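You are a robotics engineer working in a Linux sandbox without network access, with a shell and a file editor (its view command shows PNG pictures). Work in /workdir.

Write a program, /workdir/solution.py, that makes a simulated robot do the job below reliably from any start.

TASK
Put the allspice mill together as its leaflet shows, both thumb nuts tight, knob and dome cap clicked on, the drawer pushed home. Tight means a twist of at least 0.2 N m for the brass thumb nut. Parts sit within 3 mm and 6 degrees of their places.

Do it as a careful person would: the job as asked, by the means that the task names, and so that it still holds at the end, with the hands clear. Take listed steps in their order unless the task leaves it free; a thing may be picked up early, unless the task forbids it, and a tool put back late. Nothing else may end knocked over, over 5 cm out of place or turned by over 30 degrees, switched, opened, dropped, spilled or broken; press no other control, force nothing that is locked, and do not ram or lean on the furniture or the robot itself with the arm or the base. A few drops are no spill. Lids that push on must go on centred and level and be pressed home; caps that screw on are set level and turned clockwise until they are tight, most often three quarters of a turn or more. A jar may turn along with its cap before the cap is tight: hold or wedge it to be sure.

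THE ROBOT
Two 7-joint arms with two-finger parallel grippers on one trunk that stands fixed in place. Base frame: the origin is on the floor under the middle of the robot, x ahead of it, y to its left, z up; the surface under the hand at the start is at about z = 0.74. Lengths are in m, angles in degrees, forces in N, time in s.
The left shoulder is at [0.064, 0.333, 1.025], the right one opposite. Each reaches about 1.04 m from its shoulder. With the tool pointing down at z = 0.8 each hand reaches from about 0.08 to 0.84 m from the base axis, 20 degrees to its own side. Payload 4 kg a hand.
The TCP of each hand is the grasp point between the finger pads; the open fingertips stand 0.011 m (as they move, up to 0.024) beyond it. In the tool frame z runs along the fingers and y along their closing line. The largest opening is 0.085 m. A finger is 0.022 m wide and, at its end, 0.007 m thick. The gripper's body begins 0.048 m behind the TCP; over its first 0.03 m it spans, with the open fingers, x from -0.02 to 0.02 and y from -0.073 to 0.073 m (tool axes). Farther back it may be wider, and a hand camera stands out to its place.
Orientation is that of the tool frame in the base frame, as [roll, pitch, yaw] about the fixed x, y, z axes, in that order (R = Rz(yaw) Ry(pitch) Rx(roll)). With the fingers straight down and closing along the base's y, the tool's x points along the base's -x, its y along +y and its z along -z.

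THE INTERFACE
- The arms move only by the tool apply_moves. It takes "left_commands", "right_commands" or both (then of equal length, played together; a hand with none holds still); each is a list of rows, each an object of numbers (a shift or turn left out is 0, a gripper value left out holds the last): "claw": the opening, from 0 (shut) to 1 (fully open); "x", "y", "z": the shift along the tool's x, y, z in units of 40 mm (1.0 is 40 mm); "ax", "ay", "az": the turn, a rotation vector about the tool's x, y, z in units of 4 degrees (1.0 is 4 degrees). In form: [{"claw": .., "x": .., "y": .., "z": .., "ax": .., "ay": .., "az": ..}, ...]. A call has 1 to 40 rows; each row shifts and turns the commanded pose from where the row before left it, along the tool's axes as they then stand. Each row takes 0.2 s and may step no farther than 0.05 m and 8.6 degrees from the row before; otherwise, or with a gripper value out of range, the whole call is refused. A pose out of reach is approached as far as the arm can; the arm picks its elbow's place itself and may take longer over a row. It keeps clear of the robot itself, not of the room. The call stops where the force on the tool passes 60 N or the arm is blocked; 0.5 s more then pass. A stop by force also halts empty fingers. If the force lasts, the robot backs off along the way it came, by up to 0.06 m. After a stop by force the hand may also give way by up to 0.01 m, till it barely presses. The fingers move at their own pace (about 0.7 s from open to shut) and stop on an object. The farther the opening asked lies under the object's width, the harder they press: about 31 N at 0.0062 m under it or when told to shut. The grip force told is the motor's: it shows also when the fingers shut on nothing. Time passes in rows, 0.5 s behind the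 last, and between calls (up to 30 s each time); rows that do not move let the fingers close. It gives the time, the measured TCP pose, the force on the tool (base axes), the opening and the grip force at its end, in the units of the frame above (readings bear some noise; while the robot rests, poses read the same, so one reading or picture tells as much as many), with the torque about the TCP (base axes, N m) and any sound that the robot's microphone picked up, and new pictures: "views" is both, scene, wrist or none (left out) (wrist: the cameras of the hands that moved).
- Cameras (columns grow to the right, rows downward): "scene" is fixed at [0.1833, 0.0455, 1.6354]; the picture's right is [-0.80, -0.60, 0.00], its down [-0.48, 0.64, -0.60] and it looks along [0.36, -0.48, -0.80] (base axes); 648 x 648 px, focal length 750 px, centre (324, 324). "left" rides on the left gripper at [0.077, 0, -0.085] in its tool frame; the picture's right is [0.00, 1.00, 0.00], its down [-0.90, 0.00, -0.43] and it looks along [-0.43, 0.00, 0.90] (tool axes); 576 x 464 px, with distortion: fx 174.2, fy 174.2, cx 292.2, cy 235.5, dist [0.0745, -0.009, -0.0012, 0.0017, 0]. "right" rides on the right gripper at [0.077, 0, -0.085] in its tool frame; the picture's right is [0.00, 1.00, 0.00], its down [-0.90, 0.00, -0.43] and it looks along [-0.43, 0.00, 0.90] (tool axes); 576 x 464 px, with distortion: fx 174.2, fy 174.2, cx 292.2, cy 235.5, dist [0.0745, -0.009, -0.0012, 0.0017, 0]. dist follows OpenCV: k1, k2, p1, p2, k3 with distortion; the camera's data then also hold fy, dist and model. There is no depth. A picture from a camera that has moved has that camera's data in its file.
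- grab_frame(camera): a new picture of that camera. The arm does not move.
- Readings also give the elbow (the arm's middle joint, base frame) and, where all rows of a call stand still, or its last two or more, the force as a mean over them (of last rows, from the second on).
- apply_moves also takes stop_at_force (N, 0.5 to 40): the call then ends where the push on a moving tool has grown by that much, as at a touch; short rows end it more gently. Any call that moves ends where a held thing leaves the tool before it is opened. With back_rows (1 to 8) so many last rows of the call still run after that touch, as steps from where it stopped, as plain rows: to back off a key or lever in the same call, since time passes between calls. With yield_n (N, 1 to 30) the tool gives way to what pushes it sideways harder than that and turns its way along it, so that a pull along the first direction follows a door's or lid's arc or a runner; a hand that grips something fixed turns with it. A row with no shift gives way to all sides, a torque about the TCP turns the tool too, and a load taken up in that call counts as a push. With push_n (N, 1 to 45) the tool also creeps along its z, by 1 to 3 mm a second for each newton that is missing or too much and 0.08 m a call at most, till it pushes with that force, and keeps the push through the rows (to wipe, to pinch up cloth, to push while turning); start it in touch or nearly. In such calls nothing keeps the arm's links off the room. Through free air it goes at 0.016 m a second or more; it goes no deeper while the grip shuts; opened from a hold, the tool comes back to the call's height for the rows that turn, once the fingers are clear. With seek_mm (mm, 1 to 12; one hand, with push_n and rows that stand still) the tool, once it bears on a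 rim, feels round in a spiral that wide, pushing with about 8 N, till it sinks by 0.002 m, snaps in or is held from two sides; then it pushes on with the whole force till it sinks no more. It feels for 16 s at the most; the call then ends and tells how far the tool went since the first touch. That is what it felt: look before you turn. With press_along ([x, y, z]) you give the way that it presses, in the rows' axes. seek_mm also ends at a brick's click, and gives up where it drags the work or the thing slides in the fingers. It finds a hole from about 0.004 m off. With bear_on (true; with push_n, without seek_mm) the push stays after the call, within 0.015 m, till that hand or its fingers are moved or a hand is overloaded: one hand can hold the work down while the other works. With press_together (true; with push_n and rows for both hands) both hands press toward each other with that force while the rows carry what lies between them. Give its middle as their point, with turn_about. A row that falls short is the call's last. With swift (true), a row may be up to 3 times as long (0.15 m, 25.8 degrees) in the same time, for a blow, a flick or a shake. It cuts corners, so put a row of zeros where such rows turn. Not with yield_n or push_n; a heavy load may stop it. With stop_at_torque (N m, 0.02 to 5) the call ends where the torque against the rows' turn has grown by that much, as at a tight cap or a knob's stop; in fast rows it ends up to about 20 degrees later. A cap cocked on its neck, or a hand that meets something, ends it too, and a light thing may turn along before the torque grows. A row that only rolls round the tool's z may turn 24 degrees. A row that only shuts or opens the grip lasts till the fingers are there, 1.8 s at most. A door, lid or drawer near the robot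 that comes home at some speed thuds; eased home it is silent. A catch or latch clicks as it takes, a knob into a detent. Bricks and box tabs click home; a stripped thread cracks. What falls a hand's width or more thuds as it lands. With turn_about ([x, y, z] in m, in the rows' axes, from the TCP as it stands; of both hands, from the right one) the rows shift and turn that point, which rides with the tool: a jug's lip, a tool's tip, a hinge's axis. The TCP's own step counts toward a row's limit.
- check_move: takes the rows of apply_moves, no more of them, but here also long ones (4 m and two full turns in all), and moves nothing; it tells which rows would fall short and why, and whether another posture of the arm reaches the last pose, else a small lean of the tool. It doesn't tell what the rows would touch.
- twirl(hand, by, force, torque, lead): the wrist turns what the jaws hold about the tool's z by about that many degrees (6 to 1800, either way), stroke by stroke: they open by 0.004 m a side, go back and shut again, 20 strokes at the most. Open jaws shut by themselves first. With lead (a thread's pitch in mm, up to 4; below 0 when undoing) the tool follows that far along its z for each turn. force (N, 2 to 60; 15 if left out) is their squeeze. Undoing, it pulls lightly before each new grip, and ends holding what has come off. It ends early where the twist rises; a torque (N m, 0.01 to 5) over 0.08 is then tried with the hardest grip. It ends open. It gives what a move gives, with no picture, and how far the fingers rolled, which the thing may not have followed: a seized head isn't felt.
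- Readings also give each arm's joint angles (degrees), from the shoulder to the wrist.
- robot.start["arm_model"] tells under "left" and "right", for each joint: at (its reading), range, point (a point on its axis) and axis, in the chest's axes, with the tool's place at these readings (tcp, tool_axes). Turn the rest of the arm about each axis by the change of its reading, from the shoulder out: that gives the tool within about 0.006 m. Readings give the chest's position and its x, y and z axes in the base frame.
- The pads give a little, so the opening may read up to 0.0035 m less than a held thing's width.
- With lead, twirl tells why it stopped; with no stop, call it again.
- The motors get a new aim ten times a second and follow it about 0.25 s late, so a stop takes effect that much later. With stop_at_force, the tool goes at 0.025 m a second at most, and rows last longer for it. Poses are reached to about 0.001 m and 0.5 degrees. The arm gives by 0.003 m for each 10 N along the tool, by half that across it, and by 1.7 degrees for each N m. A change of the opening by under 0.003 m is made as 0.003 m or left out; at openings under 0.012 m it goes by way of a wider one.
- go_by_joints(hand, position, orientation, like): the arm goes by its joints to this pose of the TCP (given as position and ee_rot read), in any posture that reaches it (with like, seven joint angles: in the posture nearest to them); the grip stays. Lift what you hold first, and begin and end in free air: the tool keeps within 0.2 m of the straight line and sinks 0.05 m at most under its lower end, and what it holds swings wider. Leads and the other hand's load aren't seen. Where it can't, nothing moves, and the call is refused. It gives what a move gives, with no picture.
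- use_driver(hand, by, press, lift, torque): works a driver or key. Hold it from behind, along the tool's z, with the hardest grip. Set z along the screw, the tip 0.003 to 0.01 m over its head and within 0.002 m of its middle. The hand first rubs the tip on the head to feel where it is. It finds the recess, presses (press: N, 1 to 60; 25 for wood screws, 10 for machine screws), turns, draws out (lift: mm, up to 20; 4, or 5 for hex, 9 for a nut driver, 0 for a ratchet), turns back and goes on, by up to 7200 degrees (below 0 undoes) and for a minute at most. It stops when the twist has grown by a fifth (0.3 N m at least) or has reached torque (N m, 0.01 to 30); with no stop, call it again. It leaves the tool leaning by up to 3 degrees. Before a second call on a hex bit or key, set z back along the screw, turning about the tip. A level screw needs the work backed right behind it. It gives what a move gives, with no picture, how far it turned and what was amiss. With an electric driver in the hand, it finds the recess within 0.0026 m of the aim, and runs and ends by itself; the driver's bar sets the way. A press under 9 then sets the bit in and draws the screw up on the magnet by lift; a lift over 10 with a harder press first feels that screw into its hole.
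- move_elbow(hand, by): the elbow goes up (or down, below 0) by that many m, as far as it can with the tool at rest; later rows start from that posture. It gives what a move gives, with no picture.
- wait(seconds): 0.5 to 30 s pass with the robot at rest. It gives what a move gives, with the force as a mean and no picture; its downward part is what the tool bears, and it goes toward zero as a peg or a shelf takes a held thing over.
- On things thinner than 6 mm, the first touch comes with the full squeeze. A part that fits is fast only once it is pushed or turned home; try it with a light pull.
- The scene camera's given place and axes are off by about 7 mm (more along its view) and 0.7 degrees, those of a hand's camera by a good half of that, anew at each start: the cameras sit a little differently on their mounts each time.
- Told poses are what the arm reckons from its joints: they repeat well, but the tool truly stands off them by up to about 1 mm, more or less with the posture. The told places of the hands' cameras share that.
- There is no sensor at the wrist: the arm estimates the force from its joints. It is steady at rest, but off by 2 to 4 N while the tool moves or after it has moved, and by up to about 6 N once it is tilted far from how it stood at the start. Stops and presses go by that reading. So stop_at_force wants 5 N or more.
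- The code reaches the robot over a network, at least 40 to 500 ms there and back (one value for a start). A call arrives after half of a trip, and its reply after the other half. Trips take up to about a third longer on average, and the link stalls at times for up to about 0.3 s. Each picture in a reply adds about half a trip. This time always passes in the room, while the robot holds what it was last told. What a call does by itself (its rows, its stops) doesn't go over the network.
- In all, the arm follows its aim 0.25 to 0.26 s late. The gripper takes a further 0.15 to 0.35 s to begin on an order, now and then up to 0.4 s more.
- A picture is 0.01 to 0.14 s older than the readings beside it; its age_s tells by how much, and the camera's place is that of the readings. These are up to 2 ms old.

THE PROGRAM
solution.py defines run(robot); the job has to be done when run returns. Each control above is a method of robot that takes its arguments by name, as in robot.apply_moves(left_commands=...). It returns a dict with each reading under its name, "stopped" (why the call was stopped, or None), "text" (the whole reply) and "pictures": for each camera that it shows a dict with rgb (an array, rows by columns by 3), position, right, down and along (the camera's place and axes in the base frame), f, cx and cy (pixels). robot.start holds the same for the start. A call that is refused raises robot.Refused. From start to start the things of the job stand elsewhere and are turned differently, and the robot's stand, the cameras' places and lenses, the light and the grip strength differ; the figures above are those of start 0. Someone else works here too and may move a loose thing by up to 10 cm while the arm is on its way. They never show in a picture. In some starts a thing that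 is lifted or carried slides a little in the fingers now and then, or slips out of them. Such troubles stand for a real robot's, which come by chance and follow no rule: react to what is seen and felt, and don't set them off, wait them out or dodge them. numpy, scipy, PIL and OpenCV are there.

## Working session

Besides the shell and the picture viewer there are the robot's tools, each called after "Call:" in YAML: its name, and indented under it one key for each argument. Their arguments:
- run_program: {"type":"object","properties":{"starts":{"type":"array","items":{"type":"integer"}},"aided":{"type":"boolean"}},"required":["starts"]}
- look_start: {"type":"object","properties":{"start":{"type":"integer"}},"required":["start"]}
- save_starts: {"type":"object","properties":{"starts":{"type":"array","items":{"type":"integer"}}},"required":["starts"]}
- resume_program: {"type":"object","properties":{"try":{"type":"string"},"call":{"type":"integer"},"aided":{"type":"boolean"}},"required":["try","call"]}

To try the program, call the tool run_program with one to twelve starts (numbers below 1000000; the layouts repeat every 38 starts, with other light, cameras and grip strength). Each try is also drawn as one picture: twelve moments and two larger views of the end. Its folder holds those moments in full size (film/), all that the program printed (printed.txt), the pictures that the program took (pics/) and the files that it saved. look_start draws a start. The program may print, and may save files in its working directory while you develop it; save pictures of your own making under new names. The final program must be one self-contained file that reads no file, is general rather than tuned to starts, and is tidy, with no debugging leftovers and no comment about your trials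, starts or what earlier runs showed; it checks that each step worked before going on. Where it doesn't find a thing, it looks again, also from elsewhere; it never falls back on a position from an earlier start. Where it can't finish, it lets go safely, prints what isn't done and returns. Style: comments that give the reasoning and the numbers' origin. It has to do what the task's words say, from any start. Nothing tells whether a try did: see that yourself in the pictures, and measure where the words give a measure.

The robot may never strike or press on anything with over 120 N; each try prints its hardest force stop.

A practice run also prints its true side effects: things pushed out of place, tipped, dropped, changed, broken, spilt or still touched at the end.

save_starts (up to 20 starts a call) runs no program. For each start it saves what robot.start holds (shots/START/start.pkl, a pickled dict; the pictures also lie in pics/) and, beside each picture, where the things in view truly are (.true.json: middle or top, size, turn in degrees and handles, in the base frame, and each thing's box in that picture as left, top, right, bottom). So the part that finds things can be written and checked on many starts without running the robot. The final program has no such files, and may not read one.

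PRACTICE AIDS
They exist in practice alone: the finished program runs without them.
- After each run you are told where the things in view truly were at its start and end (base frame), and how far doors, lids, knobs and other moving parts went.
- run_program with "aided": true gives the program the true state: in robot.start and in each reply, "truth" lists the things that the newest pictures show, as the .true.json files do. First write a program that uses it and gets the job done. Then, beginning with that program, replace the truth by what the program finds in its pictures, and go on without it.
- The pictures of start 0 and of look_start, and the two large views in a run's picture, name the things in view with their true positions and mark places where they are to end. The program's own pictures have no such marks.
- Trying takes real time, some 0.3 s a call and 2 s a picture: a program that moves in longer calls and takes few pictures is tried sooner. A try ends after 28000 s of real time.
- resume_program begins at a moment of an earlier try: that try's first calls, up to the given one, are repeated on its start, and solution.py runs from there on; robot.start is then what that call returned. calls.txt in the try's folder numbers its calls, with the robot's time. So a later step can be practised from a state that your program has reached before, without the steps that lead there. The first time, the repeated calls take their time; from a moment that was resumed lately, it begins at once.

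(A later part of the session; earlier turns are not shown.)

Call:
run_program:
  starts: [228,229,230,231,232,233,234,235,236,237,238,242]

```text
start 228: the program ran to its end; ended at 678 s after 295 calls; force stops 0; side effects: none; picture: runs/039_start228/film.png
truly, at the start (base frame, m): walnut mill box middle [0.655, -0.371, 0.806], turned -92.0 degrees; ring burr middle [0.648, -0.549, 0.75], turned -131.0 degrees; burr spindle middle [0.704, -0.183, 0.804], turned -88.0 degrees; copper hopper middle [0.568, -0.223, 0.763], turned 1.0 degrees; iron bridge middle [0.648, -0.15, 0.767], turned -88.0 degrees; brass bush middle [0.508, -0.202, 0.75], turned 115.0 degrees; red grind ring middle [0.604, -0.712, 0.747], turned -42.0 degrees; steel crank middle [0.441, -0.294, 0.749], turned 4.0 degrees; catch drawer middle [0.427, -0.486, 0.76], turned 149.0 degrees; brass thumb nut middle [0.5, -0.386, 0.747], turned 72.0 degrees; brass thumb nut middle [0.733, -0.678, 0.747], turned -152.0 degrees; black dome cap middle [0.724, -0.476, 0.749], turned 9.0 degrees; walnut crank knob middle [0.509, -0.511, 0.754], turned 3.0 degrees; rack upright middle [0.627, -0.013, 0.782], turned -90.0 degrees; cork stopper middle [0.482, -0.049, 0.752], turned -90.0 degrees; header sign middle [0.701, 0.015, 0.83], turned -90.0 degrees
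truly, at the end (base frame, m): walnut mill box middle [0.654, -0.371, 0.806], turned -92.0 degrees; ring burr middle [0.654, -0.371, 0.818], turned -91.0 degrees; burr spindle middle [0.655, -0.371, 0.856], turned -93.0 degrees; copper hopper middle [0.654, -0.371, 0.831], turned -1.0 degrees; iron bridge middle [0.654, -0.37, 0.858], turned -93.0 degrees; brass bush middle [0.654, -0.371, 0.864], turned 110.0 degrees; red grind ring middle [0.654, -0.371, 0.881], turned -33.0 degrees; steel crank middle [0.653, -0.407, 0.898], turned -93.0 degrees; catch drawer middle [0.624, -0.369, 0.772], turned -92.0 degrees; brass thumb nut middle [0.652, -0.423, 0.869], turned 39.0 degrees; brass thumb nut middle [0.656, -0.319, 0.869], turned 161.0 degrees; black dome cap middle [0.655, -0.371, 0.913], turned 6.0 degrees; walnut crank knob middle [0.651, -0.444, 0.906], turned -2.0 degrees; lemongrass stalk middle [0.497, 0.399, 0.787], turned -90.0 degrees; top rail middle [0.497, 0.225, 0.746], turned -88.0 degrees; cork stopper middle [0.482, -0.049, 0.752], turned -90.0 degrees
The mill is put together.

start 229: the program ran to its end; ended at 987 s after 358 calls; force stops 0; side effects: none; picture: runs/039_start229/film.png
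truly, at the start (base frame, m): walnut mill box middle [0.701, -0.356, 0.806], turned -96.0 degrees; ring burr middle [0.553, -0.469, 0.75], turned -75.0 degrees; burr spindle middle [0.731, -0.137, 0.804], turned -98.0 degrees; copper hopper middle [0.481, -0.07, 0.763], turned -60.0 degrees; iron bridge middle [0.681, -0.094, 0.767], turned -98.0 degrees; brass bush middle [0.552, -0.098, 0.75], turned -35.0 degrees; red grind ring middle [0.545, -0.383, 0.747], turned -75.0 degrees; steel crank middle [0.476, -0.24, 0.749], turned -90.0 degrees; catch drawer middle [0.565, -0.189, 0.76], turned -153.0 degrees; brass thumb nut middle [0.675, -0.575, 0.747], turned -147.0 degrees; brass thumb nut middle [0.697, -0.518, 0.747], turned 143.0 degrees; black dome cap middle [0.63, -0.554, 0.749], turned 2.0 degrees; walnut crank knob middle [0.488, -0.441, 0.754], turned 38.0 degrees; cork stopper middle [0.532, 0.001, 0.752], turned -90.0 degrees; cork stopper middle [0.532, 0.063, 0.752], turned -90.0 degrees; cork stopper middle [0.532, 0.125, 0.752], turned -90.0 degrees
truly, at the end (base frame, m): walnut mill box middle [0.701, -0.356, 0.806], turned -96.0 degrees; ring burr middle [0.701, -0.356, 0.818], turned -96.0 degrees; burr spindle middle [0.7, -0.356, 0.856], turned -95.0 degrees; copper hopper middle [0.701, -0.357, 0.831], turned -69.0 degrees; iron bridge middle [0.7, -0.355, 0.858], turned -96.0 degrees; brass bush middle [0.7, -0.356, 0.864], turned -45.0 degrees; red grind ring middle [0.7, -0.356, 0.881], turned -84.0 degrees; steel crank middle [0.697, -0.392, 0.898], turned -95.0 degrees; catch drawer middle [0.671, -0.353, 0.772], turned -96.0 degrees; brass thumb nut middle [0.706, -0.305, 0.869], turned -177.0 degrees; brass thumb nut middle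 [0.695, -0.408, 0.869], turned 135.0 degrees; black dome cap middle [0.7, -0.357, 0.913], turned 11.0 degrees; walnut crank knob middle [0.693, -0.429, 0.906], turned 160.0 degrees; lemongrass stalk middle [0.547, 0.449, 0.787], turned -90.0 degrees; top rail middle [0.547, 0.275, 0.746], turned -88.0 degrees; cork stopper middle [0.532, 0.125, 0.752], turned -90.0 degrees
The mill is put together.

start 230: the program ran to its end; ended at 989 s after 379 calls; force stops 0; side effects: none; picture: runs/039_start230/film.png
truly, at the start (base frame, m): walnut mill box middle [0.652, -0.37, 0.806], turned -82.0 degrees; ring burr middle [0.549, -0.579, 0.75], turned 7.0 degrees; burr spindle middle [0.715, -0.2, 0.804], turned -90.0 degrees; copper hopper middle [0.412, -0.267, 0.763], turned -159.0 degrees; iron bridge middle [0.66, -0.165, 0.767], turned -90.0 degrees; brass bush middle [0.601, -0.09, 0.75], turned 34.0 degrees; red grind ring middle [0.404, -0.556, 0.747], turned 167.0 degrees; steel crank middle [0.659, -0.562, 0.749], turned 41.0 degrees; catch drawer middle [0.554, -0.229, 0.76], turned -103.0 degrees; brass thumb nut middle [0.471, -0.472, 0.747], turned 172.0 degrees; brass thumb nut middle [0.53, -0.353, 0.747], turned 172.0 degrees; black dome cap middle [0.595, -0.713, 0.749], turned -154.0 degrees; walnut crank knob middle [0.539, -0.518, 0.754], turned 43.0 degrees; cork stopper middle [0.482, 0.013, 0.752], turned -90.0 degrees; cork stopper middle [0.482, -0.049, 0.752], turned -90.0 degrees; cork stopper middle [0.482, 0.075, 0.752], turned -90.0 degrees
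truly, at the end (base frame, m): walnut mill box middle [0.652, -0.369, 0.806], turned -82.0 degrees; ring burr middle [0.652, -0.369, 0.818], turned -80.0 degrees; burr spindle middle [0.652, -0.37, 0.856], turned -82.0 degrees; copper hopper middle [0.652, -0.37, 0.831], turned -167.0 degrees; iron bridge middle [0.652, -0.369, 0.858], turned -81.0 degrees; brass bush middle [0.652, -0.369, 0.864], turned 24.0 degrees; red grind ring middle [0.652, -0.37, 0.881], turned -175.0 degrees; steel crank middle [0.657, -0.405, 0.898], turned -81.0 degrees; catch drawer middle [0.622, -0.375, 0.772], turned -82.0 degrees; brass thumb nut middle [0.644, -0.318, 0.869], turned 147.0 degrees; brass thumb nut middle [0.659, -0.421, 0.869], turned 151.0 degrees; black dome cap middle [0.652, -0.37, 0.913], turned -134.0 degrees; walnut crank knob middle [0.663, -0.442, 0.906], turned 52.0 degrees; lemongrass stalk middle [0.497, 0.399, 0.787], turned -90.0 degrees; top rail middle [0.497, 0.225, 0.746], turned -88.0 degrees; cork stopper middle [0.482, -0.049, 0.752], turned -90.0 degrees
The mill is put together.

start 231: the program ran to its end; ended at 1062 s after 412 calls; force stops 0; side effects: none; picture: runs/039_start231/film.png
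truly, at the start (base frame, m): walnut mill box middle [0.567, -0.407, 0.806], turned 116.0 degrees; ring burr middle [0.714, -0.557, 0.75], turned 94.0 degrees; burr spindle middle [0.708, -0.188, 0.804], turned -92.0 degrees; copper hopper middle [0.552, -0.147, 0.763], turned -169.0 degrees; iron bridge middle [0.654, -0.152, 0.767], turned -92.0 degrees; brass bush middle [0.595, -0.27, 0.75], turned 155.0 degrees; red grind ring middle [0.655, -0.64, 0.747], turned 13.0 degrees; steel crank middle [0.448, -0.642, 0.749], turned -26.0 degrees; catch drawer middle [0.515, -0.225, 0.76], turned -90.0 degrees; brass thumb nut middle [0.403, -0.279, 0.747], turned -113.0 degrees; brass thumb nut middle [0.567, -0.6, 0.747], turned -89.0 degrees; black dome cap middle [0.701, -0.403, 0.749], turned 41.0 degrees; walnut crank knob middle [0.438, -0.425, 0.754], turned -61.0 degrees; cork stopper middle [0.482, -0.049, 0.752], turned -90.0 degrees; cork stopper middle [0.482, 0.013, 0.752], turned -90.0 degrees; price sign middle [0.56, 0.015, 0.763], turned -90.0 degrees
truly, at the end (base frame, m): walnut mill box middle [0.567, -0.406, 0.806], turned 116.0 degrees; ring burr middle [0.567, -0.406, 0.818], turned 116.0 degrees; burr spindle middle [0.567, -0.406, 0.856], turned -154.0 degrees; copper hopper middle [0.567, -0.406, 0.831], turned -174.0 degrees; iron bridge middle [0.568, -0.407, 0.858], turned -64.0 degrees; brass bush middle [0.568, -0.406, 0.864], turned 55.0 degrees; red grind ring middle [0.568, -0.406, 0.881], turned 4.0 degrees; steel crank middle [0.552, -0.373, 0.898], turned 116.0 degrees; catch drawer middle [0.594, -0.393, 0.772], turned 116.0 degrees; brass thumb nut middle [0.544, -0.36, 0.869], turned -144.0 degrees; brass thumb nut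 middle [0.59, -0.453, 0.869], turned -90.0 degrees; black dome cap middle [0.567, -0.405, 0.913], turned 38.0 degrees; walnut crank knob middle [0.535, -0.34, 0.906], turned -50.0 degrees; lemongrass stalk middle [0.497, 0.399, 0.787], turned -90.0 degrees; top rail middle [0.497, 0.225, 0.746], turned -88.0 degrees; cork stopper middle [0.482, -0.049, 0.752], turned -90.0 degrees
The mill is put together.

start 232: the program ran to its end; ended at 711 s after 316 calls; force stops 0; side effects: none; picture: runs/039_start232/film.png
truly, at the start (base frame, m): walnut mill box middle [0.714, -0.393, 0.806], turned -91.0 degrees; ring burr middle [0.651, -0.62, 0.75], turned -22.0 degrees; burr spindle middle [0.759, -0.241, 0.804], turned -93.0 degrees; copper hopper middle [0.583, -0.173, 0.763], turned -83.0 degrees; iron bridge middle [0.706, -0.203, 0.767], turned -93.0 degrees; brass bush middle [0.601, -0.407, 0.75], turned 27.0 degrees; red grind ring middle [0.473, -0.436, 0.747], turned 20.0 degrees; steel crank middle [0.725, -0.581, 0.749], turned 117.0 degrees; catch drawer middle [0.555, -0.313, 0.76], turned -4.0 degrees; brass thumb nut middle [0.701, -0.7, 0.747], turned 100.0 degrees; brass thumb nut middle [0.601, -0.55, 0.747], turned 1.0 degrees; black dome cap middle [0.555, -0.701, 0.749], turned 136.0 degrees; walnut crank knob middle [0.529, -0.531, 0.754], turned 62.0 degrees; cork stopper middle [0.532, -0.099, 0.752], turned -90.0 degrees; cork stopper middle [0.532, -0.037, 0.752], turned -90.0 degrees; cork stopper middle [0.532, 0.025, 0.752], turned -90.0 degrees
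truly, at the end (base frame, m): walnut mill box middle [0.714, -0.393, 0.806], turned -91.0 degrees; ring burr middle [0.714, -0.392, 0.818], turned -91.0 degrees; burr spindle middle [0.715, -0.393, 0.856], turned -92.0 degrees; copper hopper middle [0.714, -0.393, 0.831], turned -129.0 degrees; iron bridge middle [0.714, -0.392, 0.858], turned -91.0 degrees; brass bush middle [0.714, -0.392, 0.864], turned 27.0 degrees; red grind ring middle [0.714, -0.392, 0.881], turned 20.0 degrees; steel crank middle [0.713, -0.429, 0.898], turned -91.0 degrees; catch drawer middle [0.684, -0.391, 0.772], turned -91.0 degrees; brass thumb nut middle [0.716, -0.341, 0.869], turned 68.0 degrees; brass thumb nut middle [0.713, -0.445, 0.869], turned -29.0 degrees; black dome cap middle [0.714, -0.393, 0.913], turned 147.0 degrees; walnut crank knob middle [0.713, -0.466, 0.906], turned 60.0 degrees; lemongrass stalk middle [0.547, 0.349, 0.787], turned -90.0 degrees; cork stopper middle [0.532, -0.099, 0.752], turned -90.0 degrees; top rail middle [0.547, 0.175, 0.746], turned -88.0 degrees
The mill is put together.

start 233: the program ran to its end; ended at 1254 s after 438 calls; force stops 0; side effects: none; picture: runs/039_start233/film.png
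truly, at the start (base frame, m): walnut mill box middle [0.696, -0.347, 0.806], turned -91.0 degrees; ring burr middle [0.569, -0.513, 0.75], turned 89.0 degrees; burr spindle middle [0.757, -0.203, 0.804], turned -85.0 degrees; copper hopper middle [0.56, -0.16, 0.763], turned -57.0 degrees; iron bridge middle [0.699, -0.173, 0.767], turned -85.0 degrees; brass bush middle [0.814, -0.048, 0.75], turned 54.0 degrees; red grind ring middle [0.617, -0.661, 0.747], turned 118.0 degrees; steel crank middle [0.568, -0.393, 0.749], turned -56.0 degrees; catch drawer middle [0.415, -0.373, 0.76], turned 17.0 degrees; brass thumb nut middle [0.381, -0.514, 0.747], turned -109.0 degrees; brass thumb nut middle [0.735, -0.645, 0.747], turned 177.0 degrees; black dome cap middle [0.542, -0.313, 0.749], turned -168.0 degrees; walnut crank knob middle [0.737, -0.508, 0.754], turned -61.0 degrees; cork stopper middle [0.532, -0.049, 0.752], turned -90.0 degrees; cork stopper middle [0.532, 0.013, 0.752], turned -90.0 degrees; price sign middle [0.61, 0.015, 0.763], turned -90.0 degrees
truly, at the end (base frame, m): walnut mill box middle [0.696, -0.346, 0.806], turned -91.0 degrees; ring burr middle [0.696, -0.347, 0.818], turned 88.0 degrees; burr spindle middle [0.696, -0.347, 0.856], turned 0.0 degrees; copper hopper middle [0.697, -0.347, 0.831], turned -63.0 degrees; iron bridge middle [0.695, -0.346, 0.858], turned -91.0 degrees; brass bush middle [0.695, -0.346, 0.864], turned -79.0 degrees; red grind ring middle [0.695, -0.346, 0.881], turned 153.0 degrees; steel crank middle [0.695, -0.383, 0.898], turned -90.0 degrees; catch drawer middle [0.666, -0.347, 0.772], turned -91.0 degrees; brass thumb nut middle [0.697, -0.294, 0.869], turned -119.0 degrees; brass thumb nut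 middle [0.695, -0.398, 0.869], turned 132.0 degrees; black dome cap middle [0.695, -0.347, 0.913], turned -169.0 degrees; walnut crank knob middle [0.695, -0.42, 0.906], turned -53.0 degrees; lemongrass stalk middle [0.547, 0.399, 0.787], turned -90.0 degrees; top rail middle [0.547, 0.225, 0.746], turned -88.0 degrees; cork stopper middle [0.532, -0.049, 0.752], turned -90.0 degrees
The mill is put together.

start 234: the program ran to its end; ended at 866 s after 348 calls; force stops 0; side effects: none; picture: runs/039_start234/film.png
truly, at the start (base frame, m): walnut mill box middle [0.656, -0.297, 0.806], turned -87.0 degrees; ring burr middle [0.35, -0.459, 0.75], turned -25.0 degrees; burr spindle middle [0.696, -0.158, 0.804], turned -86.0 degrees; copper hopper middle [0.505, -0.196, 0.763], turned -169.0 degrees; iron bridge middle [0.638, -0.127, 0.767], turned -86.0 degrees; brass bush middle [0.625, -0.409, 0.75], turned 126.0 degrees; red grind ring middle [0.576, -0.445, 0.747], turned -93.0 degrees; steel crank middle [0.558, -0.643, 0.749], turned -78.0 degrees; catch drawer middle [0.396, -0.146, 0.76], turned -94.0 degrees; brass thumb nut middle [0.419, -0.32, 0.747], turned -107.0 degrees; brass thumb nut middle [0.553, -0.514, 0.747], turned -162.0 degrees; black dome cap middle [0.492, -0.449, 0.749], turned 45.0 degrees; walnut crank knob middle [0.483, -0.365, 0.754], turned 69.0 degrees; cork stopper middle [0.482, 0.001, 0.752], turned -90.0 degrees; cork stopper middle [0.482, 0.063, 0.752], turned -90.0 degrees; price sign middle [0.56, 0.065, 0.763], turned -90.0 degrees
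truly, at the end (base frame, m): walnut mill box middle [0.656, -0.297, 0.806], turned -87.0 degrees; ring burr middle [0.656, -0.297, 0.818], turned -85.0 degrees; burr spindle middle [0.656, -0.297, 0.856], turned -88.0 degrees; copper hopper middle [0.656, -0.296, 0.831], turned -166.0 degrees; iron bridge middle [0.655, -0.297, 0.858], turned -87.0 degrees; brass bush middle [0.656, -0.297, 0.864], turned 130.0 degrees; red grind ring middle [0.656, -0.297, 0.881], turned -89.0 degrees; steel crank middle [0.658, -0.333, 0.898], turned -86.0 degrees; catch drawer middle [0.626, -0.298, 0.772], turned -87.0 degrees; brass thumb nut middle [0.653, -0.245, 0.869], turned -129.0 degrees; brass thumb nut middle [0.659, -0.349, 0.869], turned 176.0 degrees; black dome cap middle [0.656, -0.297, 0.913], turned 46.0 degrees; walnut crank knob middle [0.661, -0.37, 0.906], turned 68.0 degrees; lemongrass stalk middle [0.497, 0.449, 0.787], turned -90.0 degrees; top rail middle [0.497, 0.275, 0.746], turned -88.0 degrees; cork stopper middle [0.482, 0.125, 0.752], turned -90.0 degrees
The mill is put together.

start 235: the program ran to its end; ended at 732 s after 321 calls; force stops 0; side effects: none; picture: runs/039_start235/film.png
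truly, at the start (base frame, m): walnut mill box middle [0.66, -0.439, 0.806], turned -85.0 degrees; ring burr middle [0.467, -0.686, 0.75], turned 82.0 degrees; burr spindle middle [0.635, -0.234, 0.804], turned -84.0 degrees; copper hopper middle [0.486, -0.257, 0.763], turned 45.0 degrees; iron bridge middle [0.577, -0.205, 0.767], turned -84.0 degrees; brass bush middle [0.692, -0.14, 0.75], turned 36.0 degrees; red grind ring middle [0.33, -0.455, 0.747], turned -107.0 degrees; steel crank middle [0.463, -0.609, 0.749], turned 164.0 degrees; catch drawer middle [0.494, -0.397, 0.76], turned -145.0 degrees; brass thumb nut middle [0.594, -0.559, 0.747], turned -86.0 degrees; brass thumb nut middle [0.654, -0.725, 0.747], turned 116.0 degrees; black dome cap middle [0.618, -0.664, 0.749], turned -180.0 degrees; walnut crank knob middle [0.402, -0.324, 0.754], turned -161.0 degrees; cork stopper middle [0.482, -0.037, 0.752], turned -90.0 degrees; cork stopper middle [0.482, -0.099, 0.752], turned -90.0 degrees; cork stopper middle [0.482, 0.025, 0.752], turned -90.0 degrees
truly, at the end (base frame, m): walnut mill box middle [0.66, -0.439, 0.806], turned -85.0 degrees; ring burr middle [0.66, -0.439, 0.818], turned 96.0 degrees; burr spindle middle [0.66, -0.439, 0.856], turned -85.0 degrees; copper hopper middle [0.66, -0.439, 0.831], turned 50.0 degrees; iron bridge middle [0.66, -0.438, 0.858], turned -84.0 degrees; brass bush middle [0.66, -0.439, 0.864], turned 20.0 degrees; red grind ring middle [0.66, -0.439, 0.881], turned -115.0 degrees; steel crank middle [0.663, -0.475, 0.898], turned -84.0 degrees; catch drawer middle [0.63, -0.441, 0.772], turned -85.0 degrees; brass thumb nut middle [0.665, -0.491, 0.869], turned -101.0 degrees; brass thumb nut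 middle [0.655, -0.387, 0.869], turned 113.0 degrees; black dome cap middle [0.66, -0.44, 0.913], turned -176.0 degrees; walnut crank knob middle [0.667, -0.512, 0.906], turned -154.0 degrees; lemongrass stalk middle [0.497, 0.349, 0.787], turned -90.0 degrees; spindle stand middle [0.604, -0.202, 0.751], turned -84.0 degrees; cork stopper middle [0.482, -0.099, 0.752], turned -90.0 degrees
The mill is put together.

start 236: the program ran to its end; ended at 842 s after 351 calls; force stops 0; side effects: none; picture: runs/039_start236/film.png
truly, at the start (base frame, m): walnut mill box middle [0.656, -0.444, 0.806], turned 82.0 degrees; ring burr middle [0.435, -0.669, 0.75], turned 60.0 degrees; burr spindle middle [0.712, -0.304, 0.804], turned -90.0 degrees; copper hopper middle [0.554, -0.226, 0.763], turned 151.0 degrees; iron bridge middle [0.657, -0.269, 0.767], turned -90.0 degrees; brass bush middle [0.483, -0.289, 0.75], turned 168.0 degrees; red grind ring middle [0.426, -0.765, 0.747], turned 12.0 degrees; steel crank middle [0.67, -0.639, 0.749], turned -159.0 degrees; catch drawer middle [0.371, -0.415, 0.76], turned 38.0 degrees; brass thumb nut middle [0.482, -0.481, 0.747], turned -135.0 degrees; brass thumb nut middle [0.569, -0.578, 0.747], turned -179.0 degrees; black dome cap middle [0.487, -0.549, 0.749], turned -83.0 degrees; walnut crank knob middle [0.653, -0.788, 0.754], turned 171.0 degrees; cork stopper middle [0.482, -0.025, 0.752], turned -90.0 degrees; cork stopper middle [0.482, -0.087, 0.752], turned -90.0 degrees; cork stopper middle [0.482, -0.149, 0.752], turned -90.0 degrees
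truly, at the end (base frame, m): walnut mill box middle [0.551, -0.433, 0.806], turned 82.0 degrees; ring burr middle [0.55, -0.433, 0.818], turned 83.0 degrees; burr spindle middle [0.551, -0.433, 0.856], turned -98.0 degrees; copper hopper middle [0.55, -0.433, 0.831], turned 164.0 degrees; iron bridge middle [0.55, -0.434, 0.858], turned -98.0 degrees; brass bush middle [0.551, -0.433, 0.864], turned 177.0 degrees; red grind ring middle [0.551, -0.433, 0.881], turned 34.0 degrees; steel crank middle [0.556, -0.397, 0.898], turned 82.0 degrees; catch drawer middle [0.58, -0.437, 0.772], turned 82.0 degrees; brass thumb nut middle [0.544, -0.485, 0.869], turned -155.0 degrees; brass thumb nut middle [0.558, -0.382, 0.869], turned 159.0 degrees; black dome cap middle [0.551, -0.432, 0.913], turned -76.0 degrees; walnut crank knob middle [0.561, -0.36, 0.906], turned 179.0 degrees; lemongrass stalk middle [0.497, 0.299, 0.787], turned -90.0 degrees; cork stopper middle [0.482, -0.149, 0.752], turned -90.0 degrees; cork stopper middle [0.482, -0.087, 0.752], turned -90.0 degrees
The mill is put together.

start 237: the program ran to its end; ended at 801 s after 296 calls; force stops 0; side effects: none; picture: runs/039_start237/film.png
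truly, at the start (base frame, m): walnut mill box middle [0.685, -0.285, 0.806], turned -89.0 degrees; ring burr middle [0.426, -0.276, 0.75], turned -176.0 degrees; burr spindle middle [0.765, -0.15, 0.804], turned -90.0 degrees; copper hopper middle [0.528, -0.251, 0.763], turned 39.0 degrees; iron bridge middle [0.71, -0.115, 0.767], turned -90.0 degrees; brass bush middle [0.866, -0.012, 0.75], turned -54.0 degrees; red grind ring middle [0.647, -0.611, 0.747], turned -174.0 degrees; steel crank middle [0.487, -0.401, 0.749], turned -137.0 degrees; catch drawer middle [0.599, -0.134, 0.76], turned -20.0 degrees; brass thumb nut middle [0.569, -0.538, 0.747], turned -32.0 degrees; brass thumb nut middle [0.626, -0.395, 0.747], turned -144.0 degrees; black dome cap middle [0.605, -0.491, 0.749], turned 160.0 degrees; walnut crank knob middle [0.76, -0.526, 0.754], turned 91.0 degrees; cork stopper middle [0.532, 0.001, 0.752], turned -90.0 degrees; rack upright middle [0.677, 0.037, 0.782], turned -90.0 degrees; cork stopper middle [0.532, 0.063, 0.752], turned -90.0 degrees
truly, at the end (base frame, m): walnut mill box middle [0.685, -0.285, 0.806], turned -89.0 degrees; ring burr middle [0.685, -0.285, 0.818], turned -89.0 degrees; burr spindle middle [0.685, -0.285, 0.856], turned -89.0 degrees; copper hopper middle [0.685, -0.285, 0.831], turned 40.0 degrees; iron bridge middle [0.685, -0.284, 0.858], turned -89.0 degrees; brass bush middle [0.685, -0.285, 0.864], turned -73.0 degrees; red grind ring middle [0.685, -0.285, 0.881], turned -163.0 degrees; steel crank middle [0.685, -0.321, 0.898], turned -90.0 degrees; catch drawer middle [0.655, -0.286, 0.772], turned -89.0 degrees; brass thumb nut middle [0.684, -0.233, 0.869], turned -39.0 degrees; brass thumb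 nut middle [0.686, -0.337, 0.869], turned -165.0 degrees; black dome cap middle [0.685, -0.286, 0.913], turned 175.0 degrees; walnut crank knob middle [0.685, -0.358, 0.906], turned 94.0 degrees; lemongrass stalk middle [0.547, 0.449, 0.787], turned -90.0 degrees; top rail middle [0.547, 0.275, 0.746], turned -88.0 degrees; cork stopper middle [0.532, 0.125, 0.752], turned -90.0 degrees
The mill is put together.

start 238: the program ran to its end; ended at 758 s after 301 calls; force stops 0; side effects: none; picture: runs/039_start238/film.png
truly, at the start (base frame, m): walnut mill box middle [0.639, -0.355, 0.806], turned -84.0 degrees; ring burr middle [0.573, -0.583, 0.75], turned 0.0 degrees; burr spindle middle [0.707, -0.219, 0.804], turned -92.0 degrees; copper hopper middle [0.853, -0.092, 0.763], turned 72.0 degrees; iron bridge middle [0.654, -0.182, 0.767], turned -92.0 degrees; brass bush middle [0.551, -0.147, 0.75], turned -150.0 degrees; red grind ring middle [0.441, -0.481, 0.747], turned 148.0 degrees; steel crank middle [0.501, -0.688, 0.749], turned -129.0 degrees; catch drawer middle [0.457, -0.319, 0.76], turned 82.0 degrees; brass thumb nut middle [0.551, -0.514, 0.747], turned 179.0 degrees; brass thumb nut middle [0.518, -0.46, 0.747], turned -124.0 degrees; black dome cap middle [0.694, -0.544, 0.749], turned 13.0 degrees; walnut crank knob middle [0.596, -0.468, 0.754], turned -147.0 degrees; header sign middle [0.701, 0.015, 0.83], turned -90.0 degrees; rack upright middle [0.627, -0.013, 0.782], turned -90.0 degrees; rack upright middle [0.627, 0.043, 0.782], turned -90.0 degrees
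truly, at the end (base frame, m): walnut mill box middle [0.639, -0.355, 0.806], turned -85.0 degrees; ring burr middle [0.639, -0.355, 0.818], turned -85.0 degrees; burr spindle middle [0.639, -0.355, 0.856], turned -84.0 degrees; copper hopper middle [0.639, -0.355, 0.831], turned 17.0 degrees; iron bridge middle [0.639, -0.354, 0.858], turned -85.0 degrees; brass bush middle [0.639, -0.355, 0.864], turned -144.0 degrees; red grind ring middle [0.639, -0.355, 0.881], turned 156.0 degrees; steel crank middle [0.643, -0.391, 0.898], turned -84.0 degrees; catch drawer middle [0.609, -0.357, 0.772], turned -84.0 degrees; brass thumb nut middle [0.634, -0.303, 0.869], turned 162.0 degrees; brass thumb nut middle [0.644, -0.407, 0.869], turned -141.0 degrees; black dome cap middle [0.639, -0.356, 0.913], turned 18.0 degrees; walnut crank knob middle [0.647, -0.428, 0.906], turned -142.0 degrees; lemongrass stalk middle [0.497, 0.399, 0.787], turned -90.0 degrees; top rail middle [0.497, 0.225, 0.746], turned -88.0 degrees; spindle stand middle [0.681, -0.183, 0.751], turned -92.0 degrees
The mill is put together.

start 242: the program ran to its end; ended at 954 s after 394 calls; force stops 0; side effects: none; picture: runs/039_start242/film.png
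truly, at the start (base frame, m): walnut mill box middle [0.652, -0.52, 0.806], turned -91.0 degrees; ring burr middle [0.493, -0.606, 0.75], turned 129.0 degrees; burr spindle middle [0.704, -0.252, 0.804], turned -96.0 degrees; copper hopper middle [0.383, -0.291, 0.763], turned 56.0 degrees; iron bridge middle [0.653, -0.211, 0.767], turned -96.0 degrees; brass bush middle [0.553, -0.275, 0.75], turned -36.0 degrees; red grind ring middle [0.599, -0.402, 0.747], turned 150.0 degrees; steel crank middle [0.584, -0.712, 0.749], turned -52.0 degrees; catch drawer middle [0.45, -0.39, 0.76], turned 76.0 degrees; brass thumb nut middle [0.643, -0.342, 0.747], turned -72.0 degrees; brass thumb nut middle [0.694, -0.676, 0.747], turned -41.0 degrees; black dome cap middle [0.588, -0.353, 0.749], turned -170.0 degrees; walnut crank knob middle [0.49, -0.501, 0.754], turned -167.0 degrees; cork stopper middle [0.482, -0.049, 0.752], turned -90.0 degrees; cork stopper middle [0.482, 0.013, 0.752], turned -90.0 degrees; cork stopper middle [0.482, 0.075, 0.752], turned -90.0 degrees
truly, at the end (base frame, m): walnut mill box middle [0.652, -0.519, 0.806], turned -91.0 degrees; ring burr middle [0.652, -0.52, 0.818], turned 88.0 degrees; burr spindle middle [0.652, -0.52, 0.856], turned -91.0 degrees; copper hopper middle [0.652, -0.519, 0.831], turned 55.0 degrees; iron bridge middle [0.651, -0.519, 0.858], turned -91.0 degrees; brass bush middle [0.651, -0.519, 0.864], turned -103.0 degrees; red grind ring middle [0.651, -0.519, 0.881], turned 147.0 degrees; steel crank middle [0.651, -0.556, 0.898], turned -90.0 degrees; catch drawer middle [0.622, -0.518, 0.772], turned -91.0 degrees; brass thumb nut middle [0.653, -0.467, 0.869], turned -102.0 degrees; brass thumb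 nut middle [0.651, -0.571, 0.869], turned -71.0 degrees; black dome cap middle [0.651, -0.52, 0.913], turned -170.0 degrees; walnut crank knob middle [0.651, -0.593, 0.906], turned -175.0 degrees; lemongrass stalk middle [0.497, 0.399, 0.787], turned -90.0 degrees; top rail middle [0.497, 0.225, 0.746], turned -88.0 degrees; spindle stand middle [0.68, -0.214, 0.751], turned -96.0 degrees
The mill is put together.
```

```bash
cd /workdir; sed -n 1,260p src/k_job.py
```

```text
# ---------------------------------------------------------------------------
# The job
# ---------------------------------------------------------------------------

# The leaflet's steps. place: of the part's foot in the box's frame; period: the turn after which it fits again;
# rims: how far before its place it has to pass a rim, a pin or a stud; slack: how near it must get by a gentle push;
# on: the part that shows where it has to go; way: in which it goes in; sight: how far before the first rim the hand
# stops to look, so that the camera sees past the held part.
Step = collections.namedtuple('Step', 'name place period rims slack on way sight', defaults=(1.5, None, (0, 0, -1), 25))
STEPS = (
    Step('burr', (0, 0, 68), 180, (7,)),
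    Step('spindle', (0, 0, 57), 15, (31, 11), 5),
    Step('hopper', (0, 0, 68), 15, (107, 7), 3),
    Step('bridge', (0, 0, 114), 180, (61, 19), 2),
    Step('nut', (POST, 0, 128), 15, (5,), 3),
    Step('nut', (-POST, 0, 128), 15, (5,), 3),
    Step('bush', (0, 0, 114), 15, (61, 8), 2, 'bridge'),
    Step('ring', (0, 0, 134), 15, (41,), 2, 'bush'),
    Step('crank', (0, 0, 149.7), 360, (25,), 2, 'ring'),
    Step('knob', (PIN, 0, 154.5), 15, (14,), 5, 'crank'),  # before the cap, which pressing the knob would lever off
    Step('cap', (0, 0, 164), 15, (11,), 5, 'crank'),
    Step('drawer', (0, -78, 12.7), 360, (45, 34), 5, None, (0, 1, 0), 3),  # as far as the fingers can take it
)
PLACES = {step.name: np.array(step.place) for step in STEPS}
THREAD = 6  # a nut drops onto its stud this far above the bridge; the pitch is 1 mm, so it takes as many turns
TIGHT = 0.4  # N m: the 0.2 asked for, the 0.1 by which the arm's sense of torque wavers, and a margin
FELT = 0.17  # N m: less than the weakest grip gives, more than the sense of torque wavers
SAG = 5  # degrees by which the crank hangs on its square until the cap holds it level
SQUARE = Grip(5.8, 94)  # on the spindle's square, just above the ring
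DRAWER_HOME = flat(0, -31, 12)
DRAWER_KNOB = flat(0, -43.3, 22)  # the middle of its ball, of 9 mm radius, in the drawer's frame


def box_room(poses, points):
    """How near the box's square base comes to the points in any of these poses."""
    return min(np.abs(apply(inv(T), points)[:, :2]).max(axis=1).min(initial=np.inf) for T in poses) - 70


def dragged(B, handle, shift):
    """The box's poses as it is dragged by a point on its x axis. It trails, its friction acting 66 mm from its middle."""
    way, steps = [B], int(norm(shift) / 10) + 1
    for _ in range(steps):
        turn = np.degrees(shift / steps @ way[-1][:2, 1] * handle / (handle ** 2 + 66 ** 2))
        way.append(moved(way[-1] @ flat(handle, yaw=turn) @ flat(-handle), (*shift / steps, 0)))
    return way


class Job(Handling):
    def __init__(self, robot):
        super().__init__(Hand(robot))
        self.mill_rims = np.vstack([Part('box', flat()).points] + [Part(s.name, flat(*s.place)).points for s in STEPS[:-1]])

    def seats(self, step):
        return [self.box.T @ flat(*step.place, yaw) for yaw in range(0, 360, step.period)]

    def seat_cost(self, step, tool, points, B=None):
        """The cost of setting a part into its place with the tool at this pose."""
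        B, width = self.box.T if B is None else B, GRIPS[step.name].width + GAP
        start = moved(tool, -(step.rims[0] + step.sight) * B[:3, :3] @ step.way)
        if step.name == 'drawer':
            return sum(self.hand.strain(T, 40) + crowding(T, width, points) for T in (start, tool))
        return max(self.hand.strain(start), self.hand.strain(tool)) + crowding(tool, width, points)

    # --- The box's place

    def workable(self, B, margin=0):
        """Whether the upright hand reaches all over a box that stands at B, with room in front for the drawer."""
        tops = [(0, 0, 245), (POST, 0, 215), (-POST, 0, 215), (PIN, 0, 215)]  # the tool's highest working places
        if min(self.hand.spare(tool_pose(place, 0)) for place in apply(B, tops)) < margin:
            return False
        x, y, _ = apply(inv(B), self.clutter).T
        if np.any((np.abs(x) < 42 + margin) & (-185 - margin < y) & (y < -70)):
            return False
        step, points = STEPS[-1], np.vstack([self.clutter, apply(B, self.mill_rims)])
        tools = (B @ flat(*step.place) @ grip_pose(GRIPS['drawer'], yaw, tilt) for tilt in (0, -20, -30) for yaw in (90, 270))
        return any(self.seat_cost(step, tool, points, B) < 2 - margin / 10 for tool in tools)

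    def box_way(self, handle):
        """The easiest drag that brings the box to a workable place, and the loose parts that are in its way."""
        B, room = self.box.T, 15 if handle else 5  # dragged by a post, it turns by a less sure amount
        light = [p for p in self.loose if p.T[2, 3] < self.table + 2]
        fixed, best = self.obstacles(self.box, *light), (np.inf, [], [])
        fixed = fixed[norm(fixed[:, :2] - B[:2, 3]) < 400]
        for shift in sorted(grid((250, 10), (250, 10)), key=norm):
            if norm(shift) > best[0]:
                break
            way = dragged(B, handle, shift)
            if box_room(way, fixed) > min(room, box_room([B], fixed) - 3) and self.workable(way[-1], 10):
                crowd = [p for p in light if box_room(way, p.points) < room or box_room(way[-1:], p.points) < room + 7]
                best = min(best, (norm(shift) + 40 * len(crowd), way, crowd), key=lambda b: b[0])
        return best[1:]

    def set_aside(self, part, way=()):
        """Move a loose part to an open place, off the way that the box is to go."""
        square = np.insert(grid((80, 16), (80, 16)), 2, 0, axis=1)
        place = self.open_places(part, [apply(B, square) for B in way])[0]
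        self.take(part, [flat(*place, self.table, yaw_of(part.T))], self.hand.strain)
        self.put_back(place)

    def shift_box(self):
        """Drag the box to where it can be worked on: by its collar, or by a post if the collar is out of reach."""
        hand, box = self.hand, self.box
        for _ in range(3):
            if self.workable(box.T):
                return
            handle, box.grip = 0, GRIPS['box']
            if hand.spare(tool_pose(apply(box.T, (0, 0, 90 + HOVER)), 0)) < 0:
                handle = min(around(POST), key=lambda x: norm(apply(box.T, (x, 0, 0)) - hand.shoulder))
                box.grip = Grip(11.5, 90, at=(handle, 0))
            way, crowd = self.box_way(handle)
            if not way:
                return
            for part in crowd:
                self.set_aside(part, way)
            shift = apply(way[-1], (handle, 0, 0)) - apply(way[0], (handle, 0, 0))
            self.take(box, [moved(way[0], shift)], lambda tool: hand.strain(tool, HOVER) + crowding(tool, 60, self.clutter))
            self.held, gripped = None, hand.T
            if apart(box.T, way[0]) < 5:
                hand.go(moved(gripped, shift), 5, stop_at_force=30)  # it slides at about 11 N
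                box.T = dragged(box.T, handle, (hand.T - gripped)[:2, 3])[-1]
            self.let_go(box.grip.width)
            views = self.look_round(box.T[:3, 3], 185, (10,))
            box.T, merit = fit_upright(best_outlines(views, box.shape, box.T), box.T, 25, 20)
            if merit < LOOKS['box'].least:
                raise Astray("the box isn't where it was dragged to")

    # --- Looking at the mill

    def fitted(self, name):
        """The part of this name that was set in last."""
        return next(p for p in reversed(self.placed) if p.name == name)

    def outlines(self, part, views, change=np.eye(4)):
        """A part's outlines on the mill, less what the other parts hide; with `change`, on a mill that is so displaced."""
        others = [(p.shape, change @ p.T) for p in (self.box, *self.placed) if p is not part]
        held = [(self.held.shape, self.hold)] if self.held else []
        return [Outline(view, part.shape, change @ part.T, others + [(shape, view.tool @ T) for shape, T in held])
                for view in views]

    def measure_box(self, view, in_sight=True):
        """Measure the box anew from the posture in which the arm is about to work, so that the arm's errors cancel.

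        In plain sight it matches by 0.5 and more, and within a millimetre of where it was. If not, it has been pushed."""
        def fitted(B, reach, turn):
            return fit_upright(self.outlines(self.box, [view], B @ inv(self.box.T)), B, reach, turn)

        B, merit = fitted(self.box.T, 5, 2)
        if in_sight and abs(self.hand.tilt) < 45 and (merit < 0.45 or apart(B, self.box.T) > 2):
            elsewhere, better = fitted(fitted(self.box.T, 48, 24)[0], 5, 4)
            if better > max(merit, 0.55):
                B, merit = elsewhere, better
            if merit < 0.33:
                raise Astray("the box isn't where it was")
        if merit > 0.45:
            self.shift_mill(B)

    def measure_part(self, part, views):
        """Measure a part on the mill, as all have some play. One picture can't tell a height from a shift; several can."""
        depth = 4 * (len(views) > 1)
        if part.name == 'crank':
            T, merit = fit(self.outlines(part, views), part.T, (1, 1, 0.3, 0.3, 0.3 + depth, 4), (2, 2, 0, 0, depth, 8))
        else:
            T, merit = fit(self.outlines(part, views), part.T, (3, 3, depth, 0, 0, 0), (2, 2, 2 * depth, 0, 0, 0))
        if merit > 0.3:
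            part.T = T
        return merit

    def height_over(self, part, place):
        """Look from three sides at a place on the mill. Gives how high above it the part sits; None if it isn't there.

        Where a part is missing, the bare posts and collar match it less well, and at least 7 mm under its place."""
        part.T = place
        merit = self.measure_part(part, self.look_round(place[:3, 3], part.shape.height + 75, (20,)))
        height = (part.T - place)[2, 3]
        return height if merit > 0.8 * LOOKS[part.name].least and height > -5 else None

    def check(self, part):
        """See that a part is on the mill where it belongs; if in doubt, from three more sides."""
        view, place = self.hand.view(), part.T
        self.measure_box(view)
        if part.name == 'nut':  # a nut may shift the bridge, which the bush has to meet
            self.measure_part(self.fitted('bridge'), [view])
        if (self.measure_part(part, [view]) < 0.3 or apart(place, part.T) > 3) and self.height_over(part, place) is None:
            self.miss(part)

    def dropped_in(self, part, step):
        """Whether a part that slipped out near its place has dropped right into it. If it is stuck on the way, it is found."""
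        seat, last = moved(self.seats(step)[0], self.seat_offset(step)), part.T
        if not part.lost or step.name == 'drawer' or apart(last, seat) > 80:
            return False
        sunk = THREAD / 2 * (step.name == 'nut')  # it may be anywhere on its thread
        height = self.height_over(part, moved(seat, -sunk * UP))
        if height is None or apart(part.T, seat) > 5:
            part.T = last
            return False
        part.lost = False
        return height - sunk < step.slack

    def miss(self, part):
        self.placed.remove(part)
        self.loose.append(part)
        part.lost = True
        raise Trouble(f"the {part.name} didn't stay in its place")

    def seat_offset(self, step):
        """How far the pin or hole that a part has to meet stands off its place."""
        if step.on is None:
            return np.zeros(3)
        part = self.fitted(step.on)
        point = (PIN, 0, 14) if step.name == 'knob' else (0, 0, 7)
        return (apply(part.T, point) - apply(self.box.T, PLACES[step.on] + point)) * (1, 1, step.name == 'knob')

    # --- Setting a part in

    def aim(self, step):
        """Bring the held part before its place, and measure both there. Gives the place."""
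        hand, points = self.hand, self.obstacles(self.held)
        for _ in range(3):
            tools = [T @ inv(self.hold) for T in self.seats(step)]
            index = np.argmin([self.seat_cost(step, T, points) + abs(hand.yaw_at(T) - hand.yaw) / 900 for T in tools])
            before = moved(tools[index], -(step.rims[0] + step.sight) * self.box.T[:3, :3] @ step.way)
            sides = []
            if step.name == 'knob':  # its pin's place depends on the crank's sag
                axis, side = flat(*(before @ self.hold)[:3, 3]), np.sign(hand.middle_yaw(before) - hand.yaw_at(before))
                sides = [self.look_from(axis @ flat(yaw=side * turn) @ inv(axis) @ before) for turn in (110, 55)]
            self.travel(before)
            view = hand.view()
            self.measure_hold(view)
            self.measure_box(view, step.name != 'drawer')
            if step.on == 'crank':
                self.measure_part(self.fitted('crank'), [*sides, view])
                self.measure_part(self.fitted('crank'), [view])
            seat = moved(self.seats(step)[index], self.seat_offset(step))
            change = inv(tools[index]) @ seat @ inv(self.hold)
            if norm(change[:3, 3]) < 15 and norm(turn_of(change)) < 5:
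                break
        return seat

    def set_in(self, step):
        hand = self.hand
        for seek in (3, 4, 5):
            seat, way = self.aim(step), self.box.T[:3, :3] @ step.way
            if step.name == 'drawer':  # its far end may hang low: lift it over the base's edge, to just before the top's
                self.lower(moved(seat @ inv(self.hold), 3 * UP - (step.rims[0] - 3.5) * way), way=way)
            if step.name == 'knob':  # the crank yields by 1 mm a newton, so a miss shows as a push rather than a stop
                idle = hand.force[2]
                inside = self.sink(seat, step.rims, step.slack, 0) and hand.force[2] - idle < 8
            else:
                inside = self.sink(seat, step.rims, step.slack, seek, way) or self.turn_in(step, seat)
            if inside:
                return seat
            hand.go(moved(hand.T, -((hand.T @ self.hold - seat)[:3, 3] @ way + step.rims[0] + 3) * way), 10)
        raise Astray(f"the {step.name} doesn't go into its place")  # the pushing may have shoved the box

    def turn_in(self, step, seat):
        """Turn a keyed part to and fro under a light push, so that it drops into its slots or onto its square."""
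        hand, sweep = self.hand, dict(burr=12, crank=24).get(step.name)
        if not sweep or (hand.T @ self.hold - seat)[2, 3] > 16:
```

View /workdir/runs/039_start236/film.png

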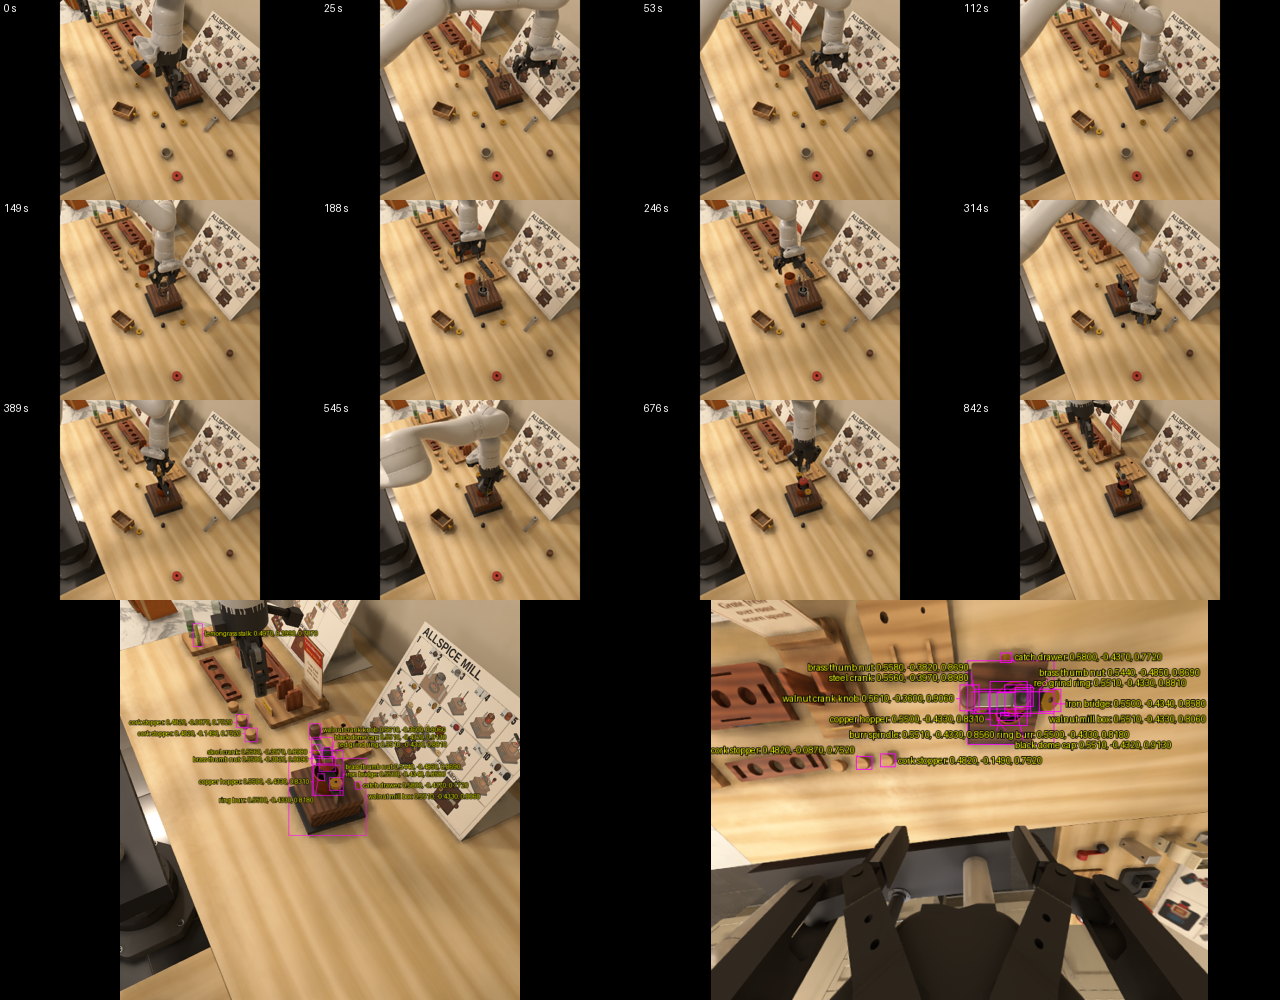

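```bash
cd /workdir; ls runs/039_start233; cat tmp/k1.py; for d in runs/039_*; do echo "== $d"; cat $d/printed.txt; done; head -c 600 tmp/t036.txt
```

```text
calls.txt
film
film.png
pics
printed.txt
solution.py
import numpy as np,sys
N=dict(crank=(35.5,0),drawer=(0,-30),knob=(72,0))
for l in open(sys.argv[1]):
    w=l.split(); bx,by,a=map(float,w[1].split(',')); c,s=np.cos(np.radians(a)),np.sin(np.radians(a)); out=[]
    for n,v in zip(w[2::2],w[3::2]):
        v=list(map(float,v.split(','))); dx,dy=v[0]-bx,v[1]-by; p=np.array([c*dx+s*dy,-s*dx+c*dy])
        p-= (52*np.sign(p[0]),0) if n=='nut' else N.get(n,(0,0))
        out.append(f'{n} {p[0]:+.1f},{p[1]:+.1f}' if n in('knob','cap','crank') else f'{n[:3]} {np.hypot(*p):.1f}')
        if len(v)>3: out[-1]+=f'/{(v[3]-a+90)%180-90:+.0f}°'
    print(w[0],' '.join(out))
== runs/039_start228
The mill is put together.
== runs/039_start229
The mill is put together.
== runs/039_start230
The mill is put together.
== runs/039_start231
The mill is put together.
== runs/039_start232
The mill is put together.
== runs/039_start233
The mill is put together.
== runs/039_start234
The mill is put together.
== runs/039_start235
The mill is put together.
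== runs/039_start236
The mill is put together.
== runs/039_start237
The mill is put together.
== runs/039_start238
The mill is put together.
== runs/039_start242
The mill is put together.
210 625,-391,-84 burr 624,-391,818,97 spindle 624,-391,856 hopper 625,-391,831 bridge 624,-390,858,-84 bush 624,-391,864 ring 624,-391,881 crank 628,-427,898,-83 drawer 595,-394,772,-84 nut 620,-339,869 nut 630,-443,869 cap 625,-392,913 knob 633,-464,906
211 501,-354,-8 burr 501,-354,818,-8 spindle 502,-355,856 hopper 502,-353,831 bridge 501,-355,858,-9 bush 502,-355,864 ring 502,-355,881 crank 538,-360,898,-8 drawer 497,-384,772,-8 nut 552,-362,869 nut 449,-346,869 cap 503,-355,913 knob 575,-365,905
212 634,-316,93 burr 634,-316,818,-85 spindle 634,-316,856 hopper 634,-316,831 bridge 634,-317
```

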